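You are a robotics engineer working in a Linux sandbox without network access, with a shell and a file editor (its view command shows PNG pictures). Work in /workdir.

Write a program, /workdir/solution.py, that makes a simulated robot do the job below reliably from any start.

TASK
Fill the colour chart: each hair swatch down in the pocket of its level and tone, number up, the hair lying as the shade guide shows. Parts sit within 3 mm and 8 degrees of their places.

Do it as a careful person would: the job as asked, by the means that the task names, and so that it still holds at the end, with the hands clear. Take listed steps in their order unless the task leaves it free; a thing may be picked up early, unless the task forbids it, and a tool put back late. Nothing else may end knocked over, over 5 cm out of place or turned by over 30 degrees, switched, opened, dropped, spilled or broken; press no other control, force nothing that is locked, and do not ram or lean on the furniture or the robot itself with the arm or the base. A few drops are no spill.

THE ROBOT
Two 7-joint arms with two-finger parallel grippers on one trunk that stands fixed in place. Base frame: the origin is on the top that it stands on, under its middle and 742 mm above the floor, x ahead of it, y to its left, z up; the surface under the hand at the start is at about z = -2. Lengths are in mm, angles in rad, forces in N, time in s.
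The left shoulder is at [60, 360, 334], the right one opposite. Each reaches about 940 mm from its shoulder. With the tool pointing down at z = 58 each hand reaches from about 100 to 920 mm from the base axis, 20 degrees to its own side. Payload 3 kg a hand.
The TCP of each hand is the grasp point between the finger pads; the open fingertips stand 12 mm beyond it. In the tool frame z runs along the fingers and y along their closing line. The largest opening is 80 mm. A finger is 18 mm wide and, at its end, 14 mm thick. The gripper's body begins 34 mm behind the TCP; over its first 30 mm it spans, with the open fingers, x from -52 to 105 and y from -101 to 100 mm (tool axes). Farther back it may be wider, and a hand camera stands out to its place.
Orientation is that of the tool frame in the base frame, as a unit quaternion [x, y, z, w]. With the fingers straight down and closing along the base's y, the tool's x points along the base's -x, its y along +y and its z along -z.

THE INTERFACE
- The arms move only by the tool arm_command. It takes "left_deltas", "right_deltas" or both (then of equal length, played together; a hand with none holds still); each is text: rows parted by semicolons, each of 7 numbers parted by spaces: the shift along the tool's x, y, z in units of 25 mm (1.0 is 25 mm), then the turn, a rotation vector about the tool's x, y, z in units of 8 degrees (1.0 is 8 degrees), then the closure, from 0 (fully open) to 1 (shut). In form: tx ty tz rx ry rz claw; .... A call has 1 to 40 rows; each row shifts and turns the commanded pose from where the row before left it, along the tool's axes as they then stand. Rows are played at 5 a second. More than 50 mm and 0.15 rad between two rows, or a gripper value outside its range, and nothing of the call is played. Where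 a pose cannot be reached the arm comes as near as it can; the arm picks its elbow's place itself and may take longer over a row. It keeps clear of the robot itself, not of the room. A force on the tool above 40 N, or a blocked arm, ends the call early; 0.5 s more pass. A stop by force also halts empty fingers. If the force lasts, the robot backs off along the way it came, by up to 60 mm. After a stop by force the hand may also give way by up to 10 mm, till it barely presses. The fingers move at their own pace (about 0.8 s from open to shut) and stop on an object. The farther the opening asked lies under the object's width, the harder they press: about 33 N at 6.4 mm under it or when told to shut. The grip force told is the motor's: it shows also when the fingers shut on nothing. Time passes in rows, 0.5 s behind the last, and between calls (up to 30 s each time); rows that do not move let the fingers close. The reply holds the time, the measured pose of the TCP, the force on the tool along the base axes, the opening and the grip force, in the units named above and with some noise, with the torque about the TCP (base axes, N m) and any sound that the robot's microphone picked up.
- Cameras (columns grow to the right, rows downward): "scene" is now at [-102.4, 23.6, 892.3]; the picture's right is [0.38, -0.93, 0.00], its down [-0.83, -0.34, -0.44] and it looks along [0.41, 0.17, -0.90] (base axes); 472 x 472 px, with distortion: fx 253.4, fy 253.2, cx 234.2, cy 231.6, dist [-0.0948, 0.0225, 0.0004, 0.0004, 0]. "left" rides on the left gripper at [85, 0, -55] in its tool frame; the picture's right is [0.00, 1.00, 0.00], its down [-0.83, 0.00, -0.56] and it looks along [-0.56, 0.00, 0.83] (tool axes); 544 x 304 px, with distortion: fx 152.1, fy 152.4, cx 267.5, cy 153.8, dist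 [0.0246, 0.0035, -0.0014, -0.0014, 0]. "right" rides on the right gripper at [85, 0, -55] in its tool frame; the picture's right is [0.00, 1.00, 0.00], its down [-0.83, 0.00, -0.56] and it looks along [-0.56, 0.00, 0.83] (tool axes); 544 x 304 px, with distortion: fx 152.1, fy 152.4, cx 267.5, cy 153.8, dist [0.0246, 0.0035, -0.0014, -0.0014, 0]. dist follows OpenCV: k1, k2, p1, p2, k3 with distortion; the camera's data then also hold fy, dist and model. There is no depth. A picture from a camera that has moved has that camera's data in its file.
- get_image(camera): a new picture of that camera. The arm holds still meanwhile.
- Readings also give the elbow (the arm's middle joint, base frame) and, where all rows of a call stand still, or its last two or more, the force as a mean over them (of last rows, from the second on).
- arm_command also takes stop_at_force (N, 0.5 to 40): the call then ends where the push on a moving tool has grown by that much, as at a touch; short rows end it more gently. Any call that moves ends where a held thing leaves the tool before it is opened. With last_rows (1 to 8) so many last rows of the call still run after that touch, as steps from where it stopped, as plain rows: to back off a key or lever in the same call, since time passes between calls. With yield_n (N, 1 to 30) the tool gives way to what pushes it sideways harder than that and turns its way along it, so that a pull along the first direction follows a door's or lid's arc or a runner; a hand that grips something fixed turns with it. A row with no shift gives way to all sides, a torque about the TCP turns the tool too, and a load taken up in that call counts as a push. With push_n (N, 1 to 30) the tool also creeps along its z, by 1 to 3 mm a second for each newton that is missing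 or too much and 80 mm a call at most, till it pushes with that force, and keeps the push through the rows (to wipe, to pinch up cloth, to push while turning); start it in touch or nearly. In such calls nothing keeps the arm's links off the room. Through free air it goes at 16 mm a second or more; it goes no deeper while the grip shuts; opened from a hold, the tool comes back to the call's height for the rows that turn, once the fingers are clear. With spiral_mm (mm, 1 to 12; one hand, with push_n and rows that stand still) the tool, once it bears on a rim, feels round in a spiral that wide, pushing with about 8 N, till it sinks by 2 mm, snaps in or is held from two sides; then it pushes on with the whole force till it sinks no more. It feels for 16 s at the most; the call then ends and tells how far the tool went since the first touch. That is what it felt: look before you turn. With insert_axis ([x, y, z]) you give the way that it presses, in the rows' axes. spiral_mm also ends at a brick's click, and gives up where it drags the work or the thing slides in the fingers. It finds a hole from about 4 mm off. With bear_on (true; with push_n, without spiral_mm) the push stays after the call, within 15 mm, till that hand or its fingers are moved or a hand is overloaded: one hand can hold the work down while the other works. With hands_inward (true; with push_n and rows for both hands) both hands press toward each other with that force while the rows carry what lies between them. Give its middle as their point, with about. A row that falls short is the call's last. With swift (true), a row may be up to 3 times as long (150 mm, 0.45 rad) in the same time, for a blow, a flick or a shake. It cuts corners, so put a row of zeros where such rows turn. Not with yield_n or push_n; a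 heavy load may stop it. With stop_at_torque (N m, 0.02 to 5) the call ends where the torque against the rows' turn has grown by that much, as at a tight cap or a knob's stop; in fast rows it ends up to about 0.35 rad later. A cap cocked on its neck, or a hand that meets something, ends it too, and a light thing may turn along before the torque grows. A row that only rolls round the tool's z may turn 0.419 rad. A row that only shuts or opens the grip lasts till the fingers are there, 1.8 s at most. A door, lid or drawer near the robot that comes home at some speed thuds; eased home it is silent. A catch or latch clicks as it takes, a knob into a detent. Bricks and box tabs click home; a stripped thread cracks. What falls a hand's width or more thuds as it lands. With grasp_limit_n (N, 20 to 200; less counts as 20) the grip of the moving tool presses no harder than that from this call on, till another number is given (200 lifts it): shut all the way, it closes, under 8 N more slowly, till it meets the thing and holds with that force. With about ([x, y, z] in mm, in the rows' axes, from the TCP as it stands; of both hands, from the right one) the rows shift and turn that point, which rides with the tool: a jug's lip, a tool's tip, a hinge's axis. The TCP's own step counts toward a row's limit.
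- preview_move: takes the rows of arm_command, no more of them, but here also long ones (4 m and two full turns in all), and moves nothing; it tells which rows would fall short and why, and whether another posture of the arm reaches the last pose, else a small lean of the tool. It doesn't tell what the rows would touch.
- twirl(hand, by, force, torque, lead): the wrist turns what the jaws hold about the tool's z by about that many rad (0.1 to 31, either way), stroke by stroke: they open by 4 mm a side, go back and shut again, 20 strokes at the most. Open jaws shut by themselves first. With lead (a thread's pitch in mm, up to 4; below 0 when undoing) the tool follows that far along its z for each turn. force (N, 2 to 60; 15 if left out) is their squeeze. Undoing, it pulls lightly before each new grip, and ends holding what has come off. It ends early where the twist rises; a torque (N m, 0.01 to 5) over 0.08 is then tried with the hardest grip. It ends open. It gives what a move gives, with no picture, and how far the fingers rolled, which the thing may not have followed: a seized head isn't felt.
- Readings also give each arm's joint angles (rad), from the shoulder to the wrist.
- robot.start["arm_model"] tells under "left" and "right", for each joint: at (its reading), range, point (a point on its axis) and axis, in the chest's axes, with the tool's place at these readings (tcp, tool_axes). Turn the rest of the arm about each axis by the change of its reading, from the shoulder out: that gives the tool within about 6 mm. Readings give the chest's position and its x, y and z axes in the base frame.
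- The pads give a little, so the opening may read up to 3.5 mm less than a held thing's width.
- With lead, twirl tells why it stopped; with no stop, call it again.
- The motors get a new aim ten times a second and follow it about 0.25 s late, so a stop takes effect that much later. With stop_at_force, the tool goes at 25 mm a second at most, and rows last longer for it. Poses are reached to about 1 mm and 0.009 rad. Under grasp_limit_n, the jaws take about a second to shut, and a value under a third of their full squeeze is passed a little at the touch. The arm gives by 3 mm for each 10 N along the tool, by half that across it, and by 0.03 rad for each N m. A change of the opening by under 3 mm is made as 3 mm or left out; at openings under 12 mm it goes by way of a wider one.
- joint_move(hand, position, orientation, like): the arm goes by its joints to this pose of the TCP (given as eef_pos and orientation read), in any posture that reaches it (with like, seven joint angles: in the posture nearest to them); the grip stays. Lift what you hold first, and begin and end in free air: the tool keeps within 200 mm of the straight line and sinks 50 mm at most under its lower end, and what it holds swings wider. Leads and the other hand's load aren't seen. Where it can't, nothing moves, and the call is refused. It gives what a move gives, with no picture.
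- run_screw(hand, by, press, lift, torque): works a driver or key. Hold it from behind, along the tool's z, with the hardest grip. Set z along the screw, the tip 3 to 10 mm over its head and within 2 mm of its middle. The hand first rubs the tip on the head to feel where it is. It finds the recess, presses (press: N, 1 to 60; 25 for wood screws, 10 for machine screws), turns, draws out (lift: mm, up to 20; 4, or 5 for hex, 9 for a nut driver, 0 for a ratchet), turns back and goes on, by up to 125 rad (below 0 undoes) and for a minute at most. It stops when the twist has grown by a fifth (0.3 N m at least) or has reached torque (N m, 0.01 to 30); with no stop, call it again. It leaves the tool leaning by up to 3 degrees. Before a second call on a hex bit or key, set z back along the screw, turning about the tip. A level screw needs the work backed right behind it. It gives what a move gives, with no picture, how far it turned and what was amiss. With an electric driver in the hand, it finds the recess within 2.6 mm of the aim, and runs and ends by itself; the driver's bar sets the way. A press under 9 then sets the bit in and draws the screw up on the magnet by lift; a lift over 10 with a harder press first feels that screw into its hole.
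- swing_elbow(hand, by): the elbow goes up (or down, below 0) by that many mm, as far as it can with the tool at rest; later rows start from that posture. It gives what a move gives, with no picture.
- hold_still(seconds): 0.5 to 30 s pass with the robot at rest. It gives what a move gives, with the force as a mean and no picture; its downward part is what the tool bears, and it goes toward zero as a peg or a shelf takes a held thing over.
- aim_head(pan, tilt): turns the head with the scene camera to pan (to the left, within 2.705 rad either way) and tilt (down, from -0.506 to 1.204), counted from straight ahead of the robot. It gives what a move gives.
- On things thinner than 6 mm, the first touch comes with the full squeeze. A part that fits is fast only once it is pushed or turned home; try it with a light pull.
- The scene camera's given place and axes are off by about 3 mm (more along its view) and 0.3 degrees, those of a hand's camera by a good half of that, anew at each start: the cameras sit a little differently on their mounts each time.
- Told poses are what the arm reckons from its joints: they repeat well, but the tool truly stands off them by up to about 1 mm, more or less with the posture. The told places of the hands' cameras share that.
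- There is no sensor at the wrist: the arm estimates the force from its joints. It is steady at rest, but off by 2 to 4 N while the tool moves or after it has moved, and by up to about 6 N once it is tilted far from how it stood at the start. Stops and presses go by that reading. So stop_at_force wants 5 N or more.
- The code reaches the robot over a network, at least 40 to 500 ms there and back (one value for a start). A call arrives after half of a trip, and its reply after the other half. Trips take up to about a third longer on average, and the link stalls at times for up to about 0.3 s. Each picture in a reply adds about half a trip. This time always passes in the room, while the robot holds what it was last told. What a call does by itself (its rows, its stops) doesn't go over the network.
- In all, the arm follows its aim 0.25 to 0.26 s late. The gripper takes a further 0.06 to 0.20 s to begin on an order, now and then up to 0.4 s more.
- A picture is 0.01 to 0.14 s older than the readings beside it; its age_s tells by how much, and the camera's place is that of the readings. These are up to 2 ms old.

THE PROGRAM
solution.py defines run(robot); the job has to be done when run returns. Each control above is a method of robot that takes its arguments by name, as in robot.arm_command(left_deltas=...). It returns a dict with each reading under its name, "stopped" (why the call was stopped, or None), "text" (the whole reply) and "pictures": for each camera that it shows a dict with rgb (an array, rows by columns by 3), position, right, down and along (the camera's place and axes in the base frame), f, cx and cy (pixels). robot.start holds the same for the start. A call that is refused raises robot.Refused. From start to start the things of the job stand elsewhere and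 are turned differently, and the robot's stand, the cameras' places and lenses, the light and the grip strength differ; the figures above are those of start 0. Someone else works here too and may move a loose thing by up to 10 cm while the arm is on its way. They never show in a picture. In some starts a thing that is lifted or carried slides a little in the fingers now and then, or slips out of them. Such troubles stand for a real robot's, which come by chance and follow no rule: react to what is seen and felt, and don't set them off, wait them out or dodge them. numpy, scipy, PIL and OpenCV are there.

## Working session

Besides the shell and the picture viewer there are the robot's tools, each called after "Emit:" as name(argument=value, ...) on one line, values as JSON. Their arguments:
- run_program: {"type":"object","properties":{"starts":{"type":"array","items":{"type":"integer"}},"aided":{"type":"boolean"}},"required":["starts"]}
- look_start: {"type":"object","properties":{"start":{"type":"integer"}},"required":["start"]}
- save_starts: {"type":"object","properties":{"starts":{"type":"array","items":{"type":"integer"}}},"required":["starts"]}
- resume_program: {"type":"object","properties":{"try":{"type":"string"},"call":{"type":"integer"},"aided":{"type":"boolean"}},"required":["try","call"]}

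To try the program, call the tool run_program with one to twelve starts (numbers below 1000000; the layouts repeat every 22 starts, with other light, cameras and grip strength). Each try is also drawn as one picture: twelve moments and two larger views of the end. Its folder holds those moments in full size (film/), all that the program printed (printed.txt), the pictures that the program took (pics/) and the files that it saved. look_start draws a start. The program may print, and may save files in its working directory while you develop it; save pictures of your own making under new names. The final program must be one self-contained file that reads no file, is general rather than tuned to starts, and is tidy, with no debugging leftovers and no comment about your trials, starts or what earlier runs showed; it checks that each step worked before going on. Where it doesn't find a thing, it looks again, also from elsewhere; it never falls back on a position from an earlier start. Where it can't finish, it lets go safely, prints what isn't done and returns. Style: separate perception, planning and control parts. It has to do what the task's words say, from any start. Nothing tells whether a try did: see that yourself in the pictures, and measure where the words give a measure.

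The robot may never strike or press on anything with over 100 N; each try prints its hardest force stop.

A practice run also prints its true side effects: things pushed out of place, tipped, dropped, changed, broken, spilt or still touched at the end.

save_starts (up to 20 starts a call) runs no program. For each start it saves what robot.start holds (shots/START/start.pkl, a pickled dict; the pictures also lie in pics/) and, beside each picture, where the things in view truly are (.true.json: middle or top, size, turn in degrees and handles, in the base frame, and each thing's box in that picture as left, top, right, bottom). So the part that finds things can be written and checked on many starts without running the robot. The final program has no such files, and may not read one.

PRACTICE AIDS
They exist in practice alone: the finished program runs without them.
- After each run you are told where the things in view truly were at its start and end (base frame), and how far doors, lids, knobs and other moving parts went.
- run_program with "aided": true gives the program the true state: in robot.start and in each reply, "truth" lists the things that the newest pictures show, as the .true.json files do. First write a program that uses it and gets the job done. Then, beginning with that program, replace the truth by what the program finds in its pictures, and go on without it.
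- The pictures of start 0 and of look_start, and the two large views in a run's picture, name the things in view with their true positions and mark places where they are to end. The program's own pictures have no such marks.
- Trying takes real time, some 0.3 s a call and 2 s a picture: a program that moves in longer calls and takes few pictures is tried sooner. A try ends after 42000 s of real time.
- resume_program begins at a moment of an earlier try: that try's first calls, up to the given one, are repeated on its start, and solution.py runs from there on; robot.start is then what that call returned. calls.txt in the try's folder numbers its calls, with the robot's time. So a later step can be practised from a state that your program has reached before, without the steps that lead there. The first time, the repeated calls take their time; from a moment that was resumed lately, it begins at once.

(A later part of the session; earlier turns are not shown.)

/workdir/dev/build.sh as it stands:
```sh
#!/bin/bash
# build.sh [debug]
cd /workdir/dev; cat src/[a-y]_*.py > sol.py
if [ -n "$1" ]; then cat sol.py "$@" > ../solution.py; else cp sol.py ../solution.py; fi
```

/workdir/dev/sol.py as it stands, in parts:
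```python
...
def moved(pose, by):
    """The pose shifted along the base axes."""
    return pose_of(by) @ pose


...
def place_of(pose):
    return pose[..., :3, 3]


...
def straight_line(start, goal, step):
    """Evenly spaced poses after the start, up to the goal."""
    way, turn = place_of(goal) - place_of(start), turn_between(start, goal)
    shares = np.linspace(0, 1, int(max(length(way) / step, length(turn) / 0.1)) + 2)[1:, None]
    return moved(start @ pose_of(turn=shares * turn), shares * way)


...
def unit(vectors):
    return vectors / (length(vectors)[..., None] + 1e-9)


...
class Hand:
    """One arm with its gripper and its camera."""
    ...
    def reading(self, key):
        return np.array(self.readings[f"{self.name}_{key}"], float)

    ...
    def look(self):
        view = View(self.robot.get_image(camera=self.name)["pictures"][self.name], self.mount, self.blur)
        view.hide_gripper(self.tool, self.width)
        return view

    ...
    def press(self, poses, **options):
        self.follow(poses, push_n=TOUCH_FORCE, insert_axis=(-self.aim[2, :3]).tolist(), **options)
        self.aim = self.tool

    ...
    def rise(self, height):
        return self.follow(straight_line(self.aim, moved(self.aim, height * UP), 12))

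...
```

Emit:
run_program(starts=[2551,2550,2530], aided=true)

```text
start 2551: the program ran to its end; ended at 598 s after 213 calls; force stops 0; side effects: none; picture: runs/050_start2551/film.png
truly, at the start (base frame, mm): hair swatch middle [230.0, -222.0, 3.0], turned -147.0 degrees; hair swatch middle [342.0, -266.0, 3.0], turned 12.0 degrees; hair swatch middle [264.0, 273.0, 3.0], turned 75.0 degrees; hair swatch middle [436.0, -282.0, 3.0], turned 112.0 degrees; hair swatch middle [362.0, 355.0, 3.0], turned 51.0 degrees; hair swatch middle [322.0, -195.0, 3.0], turned 142.0 degrees; hair swatch middle [457.0, -405.0, 3.0], turned -80.0 degrees; hair swatch middle [345.0, 180.0, 3.0], turned -143.0 degrees; hair swatch middle [221.0, 193.0, 3.0], turned -163.0 degrees; hair swatch middle [517.0, 158.0, 3.0], turned -107.0 degrees; hair swatch middle [534.0, -366.0, 3.0], turned -20.0 degrees; hair swatch middle [128.0, 256.0, 3.0], turned -69.0 degrees; hair swatch middle [365.0, -372.0, 3.0], turned 66.0 degrees; hair swatch middle [385.0, 267.0, 3.0], turned -119.0 degrees; hair swatch middle [398.0, -197.0, 3.0], turned -51.0 degrees; hair swatch middle [116.0, 37.0, 3.0], turned -114.0 degrees
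truly, at the end (base frame, mm): hair swatch middle [230.0, -222.0, 3.0], turned -147.0 degrees; hair swatch middle [373.0, -217.0, 3.0], turned 13.0 degrees; hair swatch middle [222.0, 315.0, 3.0], turned 76.0 degrees; hair swatch middle [436.0, -282.0, 3.0], turned 112.0 degrees; hair swatch middle [362.0, 355.0, 3.0], turned 51.0 degrees; hair swatch middle [323.0, -191.0, 3.0], turned 147.0 degrees; hair swatch middle [805.0, -398.0, 3.0], turned -79.0 degrees; hair swatch middle [401.0, 157.0, 3.0], turned -143.0 degrees; hair swatch middle [221.0, 193.0, 3.0], turned -163.0 degrees; hair swatch middle [517.0, 158.0, 3.0], turned -107.0 degrees; hair swatch middle [738.0, -248.0, 3.0], turned -17.0 degrees; hair swatch middle [560.0, 352.0, 3.0], turned -69.0 degrees; hair swatch middle [365.0, -372.0, 3.0], turned 66.0 degrees; hair swatch middle [492.0, 211.0, 3.0], turned -119.0 degrees; hair swatch middle [578.0, -170.0, 3.0], turned -50.0 degrees; hair swatch middle [116.0, 37.0, 3.0], turned -114.0 degrees
] 
R A -19 45 30 -20 1 61 [] [-4.3 -3.   8.4] 
R B -19 45 150 52 1 58 [] [-3.1  3.9  8.5] 
R C -24 45 0 -33 1 58 [] [-1.8  3.2  3.7] 
R D -24 45 0 -33 1 60 [] [-2.6  3.   9.3] 
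R A -24 135 0 -33 1 59 [] [-1.1 -2.6  7.2] 
R B -19 90 30 -20 1 61 [] [-3.2  1.5  9. ] 
R C -24 120 0 -33 1 61 [] [-2.2 -1.   5.7] 
R D -19 90 0 -33 1 61 [] [-3.2  0.4  6.8] 
R A -24 90 30 -20 1 60 [] [-3.6  3.   8.4] 
R B -19 60 30 -20 1 57 [] [-4.1  1.6  8.2] 
R C -19 30 30 -20 1 58 [] [-2.9  0.   4.2] 
R D -24 60 -15 -20 1 60 [] [-4.9 -1.5  8.4] 
R A -24 30 0 -33 1 60 [] [-4.   1.5  7.5] 
R B -19 45 150 52 1 58 [] [-2.9 -2.3  5.6] 
R C -19 30 30 -20 1 61 [] [-0.9  0.2  3.6] 
R D -19 135 30 -20 1 58 [] [ 1.6 -3.5  7.2] 
R A -24 30 -15 -20 1 59 [] [-4.9 -0.2  8.2] 
R B -24 60 -15 -20 1 59 [] [ 4.5 -2.2  7.4] 
R C -24 90 30 -20 1 60 [] [-2.7  0.7  3.9] 
R D -19 30 0 -33 1 59 [] [-2.9  2.7  9.2] 
R A -24 45 -15 -20 1 59 [] [-3.1  1.3  7.2] 
R B -24 90 30 -20 1 58 [] [-2.7 -2.1  9. ] 
R C -24 90 30 -20 1 61 [] [-2.  -0.4  2.8] 
R D -19 135 30 -20 1 59 [] [-1.7 -3.   7. ] 
R A -24 60 -15 -20 1 62 [] [-2.7  2.5  8.5] 
R B -24 135 -15 -20 1 61 [] [-0.4 -3.6  7.4] 
A 61 61 59 60 60 59 59 62
B 60 58 61 57 58 59 58 61
C 60 58 61 58 61 60 61
D 60 60 61 60 58 59 59
................................................................................................................................................................................................................................................................................................................................................................................................................................................................................................................................................................................................................................................................................................................................................................................................................................................................................................................................................................................................................................................................................................................................................................................................................................................
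All swatches are in their pockets.
cpu 24 pics 35

start 2550: the program ran to its end; ended at 488 s after 220 calls; force stops 0; side effects: none; picture: runs/050_start2550/film.png
truly, at the start (base frame, mm): hair swatch middle [485.0, -15.0, 2.0], turned -143.0 degrees; hair swatch middle [411.0, -235.0, 2.0], turned 66.0 degrees; hair swatch middle [62.0, 247.0, 2.0], turned -71.0 degrees; hair swatch middle [157.0, -232.0, 2.0], turned 110.0 degrees; hair swatch middle [216.0, 143.0, 2.0], turned -20.0 degrees; hair swatch middle [349.0, -376.0, 2.0], turned 83.0 degrees; hair swatch middle [489.0, -460.0, 2.0], turned 163.0 degrees; hair swatch middle [378.0, 205.0, 2.0], turned -175.0 degrees; hair swatch middle [209.0, 319.0, 2.0], turned 78.0 degrees; hair swatch middle [143.0, 246.0, 2.0], turned 127.0 degrees; hair swatch middle [362.0, -302.0, 2.0], turned 97.0 degrees; hair swatch middle [92.0, 71.0, 2.0], turned -63.0 degrees; hair swatch middle [308.0, -443.0, 2.0], turned -81.0 degrees; hair swatch middle [358.0, 328.0, 2.0], turned 118.0 degrees; hair swatch middle [506.0, -221.0, 2.0], turned 107.0 degrees; hair swatch middle [430.0, 137.0, 2.0], turned 81.0 degrees
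truly, at the end (base frame, mm): hair swatch middle [485.0, -15.0, 2.0], turned -143.0 degrees; hair swatch middle [298.0, -260.0, 2.0], turned 67.0 degrees; hair swatch middle [62.0, 247.0, 2.0], turned -71.0 degrees; hair swatch middle [157.0, -232.0, 2.0], turned 110.0 degrees; hair swatch middle [371.0, 439.0, 2.0], turned -18.0 degrees; hair swatch middle [295.0, -398.0, 2.0], turned 84.0 degrees; hair swatch middle [380.0, -618.0, 2.0], turned 164.0 degrees; hair swatch middle [382.0, 146.0, 2.0], turned -175.0 degrees; hair swatch middle [209.0, 319.0, 2.0], turned 78.0 degrees; hair swatch middle [143.0, 246.0, 2.0], turned 127.0 degrees; hair swatch middle [230.0, -311.0, 2.0], turned 99.0 degrees; hair swatch middle [92.0, 71.0, 2.0], turned -63.0 degrees; hair swatch middle [755.0, -451.0, 2.0], turned -79.0 degrees; hair swatch middle [358.0, 328.0, 2.0], turned 118.0 degrees; hair swatch middle [506.0, -221.0, 2.0], turned 107.0 degrees; hair swatch middle [430.0, 137.0, 2.0], turned 81.0 degrees
 [] [-1.9  2.5  8.1] 
R B -24 135 -15 -20 1 60 [] [0.1 2.3 6.6] 
R C -24 135 150 52 1 59 [] [ 2.4 -3.4  3.9] 
R D -24 90 0 -33 1 61 [] [ 1.  -5.1  8. ] 
R A -19 45 150 52 1 59 [] [-1.2  3.9 10.5] 
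R B -24 60 -15 -20 1 59 [] [3.8 1.  7.2] 
R C -24 60 -15 -20 1 58 [] [ 1.6 -0.1  2.6] 
R D -24 60 0 -33 1 60 [] [-0.3 -1.9  6.9] 
R A -24 45 -15 -20 1 60 [] [-0.8  1.5  7.7] 
R B -24 45 30 -20 1 58 [] [ 3.2 -0.2  8.6] 
R C -24 120 0 -33 1 60 [] [-1.5 -3.5  3.5] 
R D -24 60 30 -20 1 60 [] [-2.  -0.4  7.9] 
R A -24 45 30 -20 1 60 [] [-0.7  1.2  6.8] 
R B -19 90 150 52 1 59 [] [ 4.3 -0.7  7.5] 
R C -24 135 30 -20 1 59 [] [ 1.8 -1.6  3. ] 
R D -19 120 0 -33 1 58 [] [-1.2 -3.9  8.3] 
R A -24 135 150 52 1 60 [] [2.4 3.3 6. ] 
R B -19 90 30 -20 1 60 [] [-1.7 -2.5  7.3] 
R C -19 120 150 52 1 58 [] [4.2 0.5 6.2] 
R D -24 30 30 -20 1 58 [] [-2.4 -3.   9.8] 
R A -24 90 30 -20 1 61 [] [ 0.7 -4.2  8.5] 
R B -19 60 30 -20 1 62 [] [-2.5 -3.2  8.5] 
R C -19 135 0 -33 1 60 [] [ 3.8 -4.   6.4] 
R D -24 135 -15 -20 1 58 [] [4.8 0.3 8.6] 
R A -24 30 150 52 1 57 [] [ 3.9 -4.7  9.4] 
R B -24 120 -15 -20 1 58 [] [5.1 0.1 7.2] 
R C -24 30 -15 -20 1 63 [] [ 0.1 -2.9  4.1] 
A 59 59 60 60 60 61 57
B 60 59 58 59 60 62 58
C 59 58 60 59 58 60 63
D 61 60 60 58 58 58
................................................................................................................................................................................................................................................................................................................................................................................................................................................................................................................................................................................................................................................................................................................................................................................................................................................................................................................................................................................................................................................................................................................................................................................................................................................
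All swatches are in their pockets.
cpu 21 pics 32

start 2530: the program ran to its end; ended at 299 s after 218 calls; force stops 0; side effects: none; picture: runs/050_start2530/film.png
truly, at the start (base frame, mm): hair swatch middle [267.0, -138.0, 2.0], turned 44.0 degrees; hair swatch middle [124.0, -99.0, 2.0], turned 20.0 degrees; hair swatch middle [272.0, 408.0, 2.0], turned 174.0 degrees; hair swatch middle [93.0, -4.0, 2.0], turned 123.0 degrees; hair swatch middle [387.0, 387.0, 2.0], turned -3.0 degrees; hair swatch middle [194.0, -82.0, 2.0], turned 23.0 degrees; hair swatch middle [39.0, 228.0, 2.0], turned -128.0 degrees; hair swatch middle [485.0, 420.0, 2.0], turned -104.0 degrees; hair swatch middle [556.0, 247.0, 2.0], turned 142.0 degrees; hair swatch middle [458.0, 334.0, 2.0], turned 101.0 degrees; hair swatch middle [252.0, -45.0, 2.0], turned -148.0 degrees; hair swatch middle [630.0, 447.0, 2.0], turned -116.0 degrees; hair swatch middle [128.0, 118.0, 2.0], turned -27.0 degrees; hair swatch middle [396.0, 577.0, 2.0], turned 150.0 degrees; hair swatch middle [184.0, 31.0, 2.0], turned -117.0 degrees; hair swatch middle [697.0, 194.0, 2.0], turned 155.0 degrees
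truly, at the end (base frame, mm): hair swatch middle [267.0, -20.0, 2.0], turned 47.0 degrees; hair swatch middle [157.0, -22.0, 2.0], turned 35.0 degrees; hair swatch middle [272.0, 408.0, 2.0], turned 174.0 degrees; hair swatch middle [93.0, -4.0, 2.0], turned 123.0 degrees; hair swatch middle [352.0, 434.0, 2.0], turned -4.0 degrees; hair swatch middle [195.0, -161.0, 2.0], turned 40.0 degrees; hair swatch middle [39.0, 228.0, 2.0], turned -128.0 degrees; hair swatch middle [485.0, 420.0, 2.0], turned -104.0 degrees; hair swatch middle [563.0, 189.0, 2.0], turned 142.0 degrees; hair swatch middle [458.0, 334.0, 2.0], turned 101.0 degrees; hair swatch middle [335.0, -124.0, 2.0], turned -149.0 degrees; hair swatch middle [630.0, 447.0, 2.0], turned -116.0 degrees; hair swatch middle [128.0, 118.0, 2.0], turned -27.0 degrees; hair swatch middle [396.0, 577.0, 2.0], turned 150.0 degrees; hair swatch middle [184.0, 31.0, 2.0], turned -117.0 degrees; hair swatch middle [697.0, 194.0, 2.0], turned 155.0 degrees
R A -24 90 -15 -20 1 59 [] [-2.4  0.2  5.5] 
R B -19 135 30 -20 1 58 [] [-0.4  0.5  8. ] 
R C -24 45 30 -20 1 21 [] [-1.6 -1.7  2.6] 
R D -24 135 -15 -20 1 58 [] [ 3.4 -1.1  8. ] 
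R A -24 120 -15 -20 1 60 [] [-1.1  0.2  7. ] 
R B -19 45 150 52 1 57 [] [1.3 0.1 7.8] 
R C -24 45 30 -20 1 60 [] [ 1.  -2.8  4. ] 
R D -19 30 30 -20 0 86 [] [0.8 0.4 1. ] 
R A -24 30 30 -20 1 58 [] [ 0.1 -3.8  8.1] 
A 59 60 58
B 58 57
C 21 60
D 58 86
................................................................................................................................................................................................................................................................................................................................................................................................................................................................................................................................................................................................................................................................................................................................................................................................................................................................................................................................................................................................................................................................................................................................................................................................................................................
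All swatches are in their pockets.
cpu 20 pics 14
```

```bash
cd /workdir/dev; cat > ex17.py <<'EOF'
def run(robot):
    np.set_printoptions(suppress=True,precision=2,linewidth=220)
    R=dict(robot.start);h=Hand(robot,'right',R);d=unit(np.array([39.5,-16.3,0]))
    for k,(L,step) in enumerate([(60,4),(-60,3),(60,2),(-60,3),(60,4),(-60,3),(90,4)]):
        h.press([h.aim]*3+list(straight_line(h.aim,moved(h.aim,L*d),step)))
        print(L,step,place_of(h.tool),h.reading('ft_force'),h.reading('wrist_torque'),str(R['stopped'])[:90])
    h.rise(60);h.look()
EOF
./build.sh ex17.py
```

```text
(no output)
```

Emit:
resume_program(try="047_start2551", call=387)

```text
start 2551: the program ran to its end; ended at 864 s after 9 calls; force stops 2, the hardest at 40 N; side effects: none; picture: runs/051_start2551/film.png
truly, at the start (base frame, mm): hair swatch middle [230.0, -222.0, 3.0], turned -147.0 degrees; hair swatch middle [342.0, -266.0, 3.0], turned 12.0 degrees; hair swatch middle [264.0, 273.0, 3.0], turned 75.0 degrees; hair swatch middle [436.0, -282.0, 3.0], turned 112.0 degrees; hair swatch middle [362.0, 355.0, 3.0], turned 51.0 degrees; hair swatch middle [322.0, -195.0, 3.0], turned 142.0 degrees; hair swatch middle [457.0, -405.0, 3.0], turned -80.0 degrees; hair swatch middle [345.0, 180.0, 3.0], turned -143.0 degrees; hair swatch middle [221.0, 193.0, 3.0], turned -163.0 degrees; hair swatch middle [517.0, 158.0, 3.0], turned -107.0 degrees; hair swatch middle [534.0, -366.0, 3.0], turned -20.0 degrees; hair swatch middle [128.0, 256.0, 3.0], turned -69.0 degrees; hair swatch middle [365.0, -372.0, 3.0], turned 66.0 degrees; hair swatch middle [385.0, 267.0, 3.0], turned -119.0 degrees; hair swatch middle [398.0, -197.0, 3.0], turned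 -51.0 degrees; hair swatch middle [116.0, 37.0, 3.0], turned -114.0 degrees
truly, at the end (base frame, mm): hair swatch middle [474.0, 46.0, 13.0], turned -79.0 degrees; hair swatch middle [483.0, 0.0, 13.0], turned -79.0 degrees; hair swatch middle [492.0, -45.0, 13.0], turned -79.0 degrees; hair swatch middle [501.0, -90.0, 13.0], turned -79.0 degrees; hair swatch middle [406.0, 33.0, 13.0], turned -79.0 degrees; hair swatch middle [415.0, -12.0, 13.0], turned -79.0 degrees; hair swatch middle [425.0, -57.0, 13.0], turned -79.0 degrees; hair swatch middle [433.0, -102.0, 13.0], turned -79.0 degrees; hair swatch middle [339.0, 20.0, 13.0], turned -79.0 degrees; hair swatch middle [347.0, -25.0, 13.0], turned -79.0 degrees; hair swatch middle [356.0, -71.0, 13.0], turned -78.0 degrees; hair swatch middle [211.0, 231.0, 3.0], turned -68.0 degrees; hair swatch middle [271.0, 6.0, 13.0], turned -79.0 degrees; hair swatch middle [280.0, -39.0, 13.0], turned -78.0 degrees; hair swatch middle [289.0, -84.0, 13.0], turned -79.0 degrees; hair swatch middle [297.0, -129.0, 13.0], turned -79.0 degrees
60 4 [125.7 211.8  21.4] [ 0.8 -0.3 -1.2] [0.04 0.04 0.03] stopped in row 13 (right hand): the force on the tool passed its limit at 40 N (the readin
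-60 3 [ 94.1 225.7  20.2] [ 3.6 -0.1  7.3] [ 0.28 -0.3  -0.14] None
60 2 [146.8 204.9  20. ] [-2.   2.2  7.7] [ 0.18 -0.17  0.05] None
-60 3 [ 98.8 226.8  20.3] [4.2 0.1 7. ] [ 0.43 -0.23 -0.03] None
60 4 [128.9 213.6  19.9] [ 0.   1.5 -1.8] [0.01 0.1  0.03] stopped in row 14 (right hand): the force on the tool passed its limit at 40 N (the readin
-60 3 [ 96.8 228.2  18.9] [ 1.  -0.1  8.3] [ 0.36 -0.16  0.12] None
90 4 [180.2 194.4  19.1] [-3.7  1.6  9.3] [ 0.1  -0.31  0.16] None
```

```bash
cd /workdir/dev; cat > ex17.py <<'EOF'
def run(robot):
    np.set_printoptions(suppress=True,precision=2,linewidth=220)
    R=dict(robot.start);h=Hand(robot,'right',R);d=unit(np.array([39.5,-16.3,0]));p0=place_of(h.tool)
    for step in [2.5,2.5,2.5,2.5,1.6,1.6,1.6,1.6,2.5,2.5,4,4,4]:
        for L,s in ((58,step),(0,2.5)):
            h.press([h.aim]*3+list(straight_line(h.aim,moved(h.aim,(p0+L*d-place_of(h.tool))*(1,1,0)),s)))
            if L or R['stopped']: print(L,s,place_of(h.tool),h.reading('ft_force'),str(R['stopped'])[55:85])
    h.rise(60);h.look()
EOF
./build.sh ex17.py
```

```text
(no output)
```

Emit:
resume_program(try="047_start2551", call=387)

```text
start 2551: the program ran to its end; ended at 992 s after 28 calls; force stops 0; side effects: none; picture: runs/052_start2551/film.png
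truly, at the start (base frame, mm): hair swatch middle [230.0, -222.0, 3.0], turned -147.0 degrees; hair swatch middle [342.0, -266.0, 3.0], turned 12.0 degrees; hair swatch middle [264.0, 273.0, 3.0], turned 75.0 degrees; hair swatch middle [436.0, -282.0, 3.0], turned 112.0 degrees; hair swatch middle [362.0, 355.0, 3.0], turned 51.0 degrees; hair swatch middle [322.0, -195.0, 3.0], turned 142.0 degrees; hair swatch middle [457.0, -405.0, 3.0], turned -80.0 degrees; hair swatch middle [345.0, 180.0, 3.0], turned -143.0 degrees; hair swatch middle [221.0, 193.0, 3.0], turned -163.0 degrees; hair swatch middle [517.0, 158.0, 3.0], turned -107.0 degrees; hair swatch middle [534.0, -366.0, 3.0], turned -20.0 degrees; hair swatch middle [128.0, 256.0, 3.0], turned -69.0 degrees; hair swatch middle [365.0, -372.0, 3.0], turned 66.0 degrees; hair swatch middle [385.0, 267.0, 3.0], turned -119.0 degrees; hair swatch middle [398.0, -197.0, 3.0], turned -51.0 degrees; hair swatch middle [116.0, 37.0, 3.0], turned -114.0 degrees
truly, at the end (base frame, mm): hair swatch middle [474.0, 46.0, 13.0], turned -79.0 degrees; hair swatch middle [483.0, 0.0, 13.0], turned -79.0 degrees; hair swatch middle [492.0, -45.0, 13.0], turned -79.0 degrees; hair swatch middle [501.0, -90.0, 13.0], turned -79.0 degrees; hair swatch middle [406.0, 33.0, 13.0], turned -79.0 degrees; hair swatch middle [415.0, -12.0, 13.0], turned -79.0 degrees; hair swatch middle [425.0, -57.0, 13.0], turned -79.0 degrees; hair swatch middle [433.0, -102.0, 13.0], turned -79.0 degrees; hair swatch middle [339.0, 20.0, 13.0], turned -79.0 degrees; hair swatch middle [347.0, -25.0, 13.0], turned -79.0 degrees; hair swatch middle [356.0, -71.0, 13.0], turned -78.0 degrees; hair swatch middle [129.0, 257.0, 3.0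], turned -69.0 degrees; hair swatch middle [271.0, 6.0, 13.0], turned -79.0 degrees; hair swatch middle [280.0, -39.0, 13.0], turned -78.0 degrees; hair swatch middle [289.0, -84.0, 13.0], turned -79.0 degrees; hair swatch middle [297.0, -129.0, 13.0], turned -79.0 degrees
58 2.5 [150.4 201.4  21.1] [-2.6  1.5  7.4] 
58 2.5 [147.8 202.6  20.8] [-3.3  2.2  9.5] 
58 2.5 [146.8 200.8  21.1] [-0.8  2.7  7.4] 
58 2.5 [148.  202.8  20.9] [-4.4  2.9  9.1] 
58 1.6 [148.3 200.5  21. ] [-5.   2.5  8. ] 
58 1.6 [147.1 200.7  21.3] [-2.8  2.3  7. ] 
58 1.6 [147.3 202.2  21. ] [-2.5  2.2  7.7] 
58 1.6 [146.4 201.3  20.9] [-3.4  0.2  9.5] 
58 2.5 [147.4 201.1  21.2] [-2.1  1.8  7.6] 
58 2.5 [146.8 201.   21.3] [-2.5  0.6  9.1] 
58 4 [147.5 201.3  21.3] [-2.5  2.3  9.2] 
58 4 [149.9 199.7  21.7] [-3.6  1.5  5.6] 
58 4 [148.1 201.5  21.7] [-4.6  1.8  7.5]
```

```bash
cd /workdir/dev; cat build.sh; grep -n "straight_line(self.aim, moved(self.aim, way), 4.0)" -r src; ls
```

```text
#!/bin/bash
# build.sh [debug]
cd /workdir/dev; cat src/[a-y]_*.py > sol.py
if [ -n "$1" ]; then cat sol.py "$@" > ../solution.py; else cp sol.py ../solution.py; fi
src/d_control.py:131:        self.press([self.aim] * 3 + list(straight_line(self.aim, moved(self.aim, way), 4.0)))
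ba.py
ba2.py
build.sh
common.py
dbg.py
dropdata.py
ed.py
ev.sh
ex1.py
ex10.py
ex11.py
ex12.py
ex13.py
ex14.py
ex15.py
ex16.py
ex17.py
ex2.py
ex3.py
ex4.py
ex5.py
ex6.py
ex7.py
ex8.py
ex9.py
exlib.py
footfit.py
footfit2.py
gaps.py
glyphdata.pkl
glyphfit.py
hidden.py
key.py
lint.py
logs.py
meas.py
mkres.py
mont.py
padfit.py
rep.sh
res.py
rp.py
rp2.py
scenes.pkl
setup.py
sol.py
src
src_v1
src_v2
src_v3
src_v4
src_v5
src_v6
src_v7
src_v8
src_v9
t.py
t_cover.py
t_edge.py
t_fallen.py
t_hand.py
t_hard.py
t_obl2.py
t_oblique.py
t_plan.py
t_scene.py
t_scene2.py
t_shape.py
t_shape2.py
t_shape3.py
t_shape4.py
t_turn.py
t_why.py
t_why2.py
t_why3.py
tmp1.py
tmp2.py
tmp3.py
tmp4.py
tmp5.py
tmp6.py
tmp7.py
```

```bash
cd /workdir/dev; cat src/d_control.py
```

```text
# ----------------------------------------------------------------------------
# Control
# ----------------------------------------------------------------------------

MOST_ROWS = 40
SHIFT_UNIT, TURN_UNIT = 25.0, np.radians(8)
TOUCH_FORCE = 8.0
SEATING_FORCE = 12.0
SEAT_TOLERANCE = 1.5
PAD_GIVE = 0.8
LIGHT_GRIP, FULL_GRIP = 20, 200
POSTURE_STEP, SWING_HEIGHT = 0.3, 120.0


class Setback(Exception):
    """A step didn't turn out as it should."""


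class Hand:
    """One arm with its gripper and its camera."""

    def __init__(self, robot, name, readings):
        self.robot, self.name, self.readings = robot, name, readings
        self.aim = self.tool
        self.opening = FULL_OPENING
        self.mount, self.blur = np.eye(4), 0.8

    def reading(self, key):
        return np.array(self.readings[f"{self.name}_{key}"], float)

    @property
    def tool(self):
        return pose_of(self.reading("eef_pos"), Rotation.from_quat(self.reading("orientation")).as_rotvec())

    @property
    def joints(self):
        return self.reading("joint angles")

    @property
    def width(self):
        return float(self.reading("gripper_width"))

    def look(self):
        view = View(self.robot.get_image(camera=self.name)["pictures"][self.name], self.mount, self.blur)
        view.hide_gripper(self.tool, self.width)
        return view

    def deltas(self, poses):
        rows = []
        for before, after in zip([self.aim, *poses], poses):
            way, turn = place_of(inverse(before) @ after), turn_between(before, after)
            row = (*way / SHIFT_UNIT, *turn / TURN_UNIT, 1 - self.opening / FULL_OPENING)
            rows.append(" ".join(f"{value:.5f}" for value in row))
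        return {f"{self.name}_deltas": "; ".join(rows)}

    def can_follow(self, poses):
        some = np.unique(np.linspace(0, len(poses) - 1, MOST_ROWS).round().astype(int))
        return "fall short" not in self.robot.preview_move(**self.deltas(poses[some]))["text"]

    def follow(self, poses, **options):
        """Move through the poses, one to a row; tells whether nothing stopped the arm."""
        for first in range(0, len(poses), MOST_ROWS):
            part = poses[first:first + MOST_ROWS]
            try:
                self.readings.update(self.robot.arm_command(**self.deltas(part), **options))
            except self.robot.Refused:
                return False
            if self.readings["stopped"] or "out of reach" in self.readings["text"]:
                self.aim = self.tool
                return False
            self.aim = part[-1]
        return True

    def travel(self, poses):
        """Follow a route through free air, where the measured pose also tells of the commanded one."""
        arrived = self.follow(poses)
        error = place_of(self.tool) - place_of(self.aim)
        self.aim = moved(self.aim, 0.6 * error) @ pose_of(turn=0.3 * turn_between(self.aim, self.tool))
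        return arrived

    def move(self, goal, step=5.0, force=TOUCH_FORCE):
        """Go in a straight line, but stop at a touch."""
        return self.follow(straight_line(self.aim, goal, step), stop_at_force=force)

    def descend(self, goal, last, step=2.0):
        """Come straight down on a pose, in short rows over the last mm; tells whether nothing was met."""
        above = moved(goal, last * UP)
        poses = np.vstack([straight_line(self.aim, above, 5), straight_line(above, goal, step)])
        return self.follow(poses, stop_at_force=TOUCH_FORCE)

    def reach_down(self, goal):
        """Come down beside a swatch; tells whether the fingers got there."""
        return self.descend(goal, BLOCK_HEIGHT) or self.height_over(goal) < 3

    def touch_down(self, goal, doubt):
        """Come down until something bears the tool; tells whether that was within the doubt of the goal's height."""
        touched = not self.descend(moved(goal, -(doubt + 3) * UP), 2 * doubt + 4, 1.5)
        return touched and abs(self.height_over(goal)) < doubt

    def height_over(self, pose):
        return self.tool[2, 3] - pose[2, 3]

    def seat(self, goal, grasp):
        """Lower the held block into its pocket, feeling for it if need be; tells whether it went in."""
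        above = moved(goal, (RIM_HEIGHT + 2) * UP)
        if self.descend(above, 4):
            self.settle(above)
            self.move(moved(self.aim, -(self.height_over(goal) + 3) * UP), 1.6, SEATING_FORCE)
        tolerance = SEAT_TOLERANCE
        if tolerance < self.height_over(goal) < 2 * RIM_HEIGHT and self.holds(grasp):
            self.press([self.aim] * 2, spiral_mm=4)
            if "it sank" in str(self.readings["stopped"]):
                tolerance = RIM_HEIGHT
        return self.height_over(goal) < tolerance and self.holds(grasp)

    def tug(self, way):
        """Pinch what lies between the fingers, draw it along the table and let go of it."""
        opening = self.opening
        self.grip(0, LIGHT_GRIP)
        self.move(moved(self.aim, way), 4.0, SEATING_FORCE)
        self.grip(opening)

    def push(self, way):
        """Push what lies before the fingers along the table and draw back from it."""
        ahead = RUN_UP * unit(way)
        self.move(moved(self.aim, way + ahead), 4.0)
        self.move(moved(self.aim, -ahead))

    def drag(self, way):
        """Press lightly on what the fingertip touches and take it along."""
        self.press([self.aim] * 3 + list(straight_line(self.aim, moved(self.aim, way), 4.0)))

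    def press(self, poses, **options):
        self.follow(poses, push_n=TOUCH_FORCE, insert_axis=(-self.aim[2, :3]).tolist(), **options)
        self.aim = self.tool

    def holds(self, grasp):
        return abs(self.width + PAD_GIVE - grasp.width) < grasp.tolerance

    def try_lifting(self):
        """Pull lightly on what is held; tells whether it comes along."""
        return self.move(moved(self.aim, 8 * UP), 2.0, SEATING_FORCE)

    def rise(self, height):
        return self.follow(straight_line(self.aim, moved(self.aim, height * UP), 12))

    def settle(self, goal):
        """Take out what is left between the measured pose and the goal."""
        for _ in range(3):
            error = place_of(goal) - place_of(self.tool)
            if length(error[:2]) < 0.35:
                break
            self.move(moved(self.aim, error))

    def grip(self, opening, limit=FULL_GRIP):
        self.opening = opening
        self.follow([self.aim], grasp_limit_n=limit)

    def take_posture(self, joints):
        """Swing the arm into a posture, in steps so small that the tool stays where it is.

        Where the arm can't follow them, the wide swing that is left is made only well above the table.
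        """
        pose = {"position": self.reading("eef_pos").tolist(), "orientation": self.reading("orientation").tolist()}
        change = abs(self.joints - joints).max()
        steps = np.linspace(self.joints, joints, int(change / POSTURE_STEP) + 2)[1:] if change > 0.1 else ()
        with contextlib.suppress(self.robot.Refused):
            for like in steps:
                if abs(self.joints - like).max() > 2.5 * POSTURE_STEP and self.tool[2, 3] < SWING_HEIGHT:
                    break
                self.readings.update(self.robot.joint_move(hand=self.name, like=like.tolist(), **pose))
                self.aim = self.tool
                if self.readings["stopped"]:
                    raise Setback("the arm was stopped while it changed its posture")
```

```bash
cd /workdir/dev; sed -i 's/list(straight_line(self.aim, moved(self.aim, way), 4.0)))/list(straight_line(self.aim, moved(self.aim, way), 2.5)))/' src/d_control.py; grep -n "def straight_line" -A14 src/*.py; grep -n "\.drag\b\|drag(" src/*.py; grep -n "DRAG\|SLIDE" src/*.py | head -30
```

```text
src/a_geometry.py:126:def straight_line(start, goal, step):
src/a_geometry.py-127-    """Evenly spaced poses after the start, up to the goal."""
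src/a_geometry.py-128-    way, turn = place_of(goal) - place_of(start), turn_between(start, goal)
src/a_geometry.py-129-    shares = np.linspace(0, 1, int(max(length(way) / step, length(turn) / 0.1)) + 2)[1:, None]
src/a_geometry.py-130-    return moved(start @ pose_of(turn=shares * turn), shares * way)
src/a_geometry.py-131-
src/a_geometry.py-132-
src/a_geometry.py-133-def length(vectors):
src/a_geometry.py-134-    return np.linalg.norm(vectors, axis=-1)
src/a_geometry.py-135-
src/a_geometry.py-136-
src/a_geometry.py-137-def unit(vectors):
src/a_geometry.py-138-    return vectors / (length(vectors)[..., None] + 1e-9)
src/a_geometry.py-139-
src/a_geometry.py-140-
src/d_control.py:129:    def drag(self, way):
src/e_job.py:309:        {"tug": hand.tug, "push": hand.push, "drag": hand.drag}[move.kind](way)
src/c_planning.py:10:TUG_COST, PUSH_COST, DRAG_COST, SKID_COST = 5.0, 6.0, 11.0, 3.0
src/c_planning.py:11:RUN_UP, LONGEST_SLIDE = 3.5, 90
src/c_planning.py:447:    drag_cost = DRAG_COST + SKID_COST * (1 - np.sin(direction))
src/c_planning.py:617:                yield costs.min(), direction, lane[:min(stops[costs.argmin()] + 1, LONGEST_SLIDE // 10)]
```

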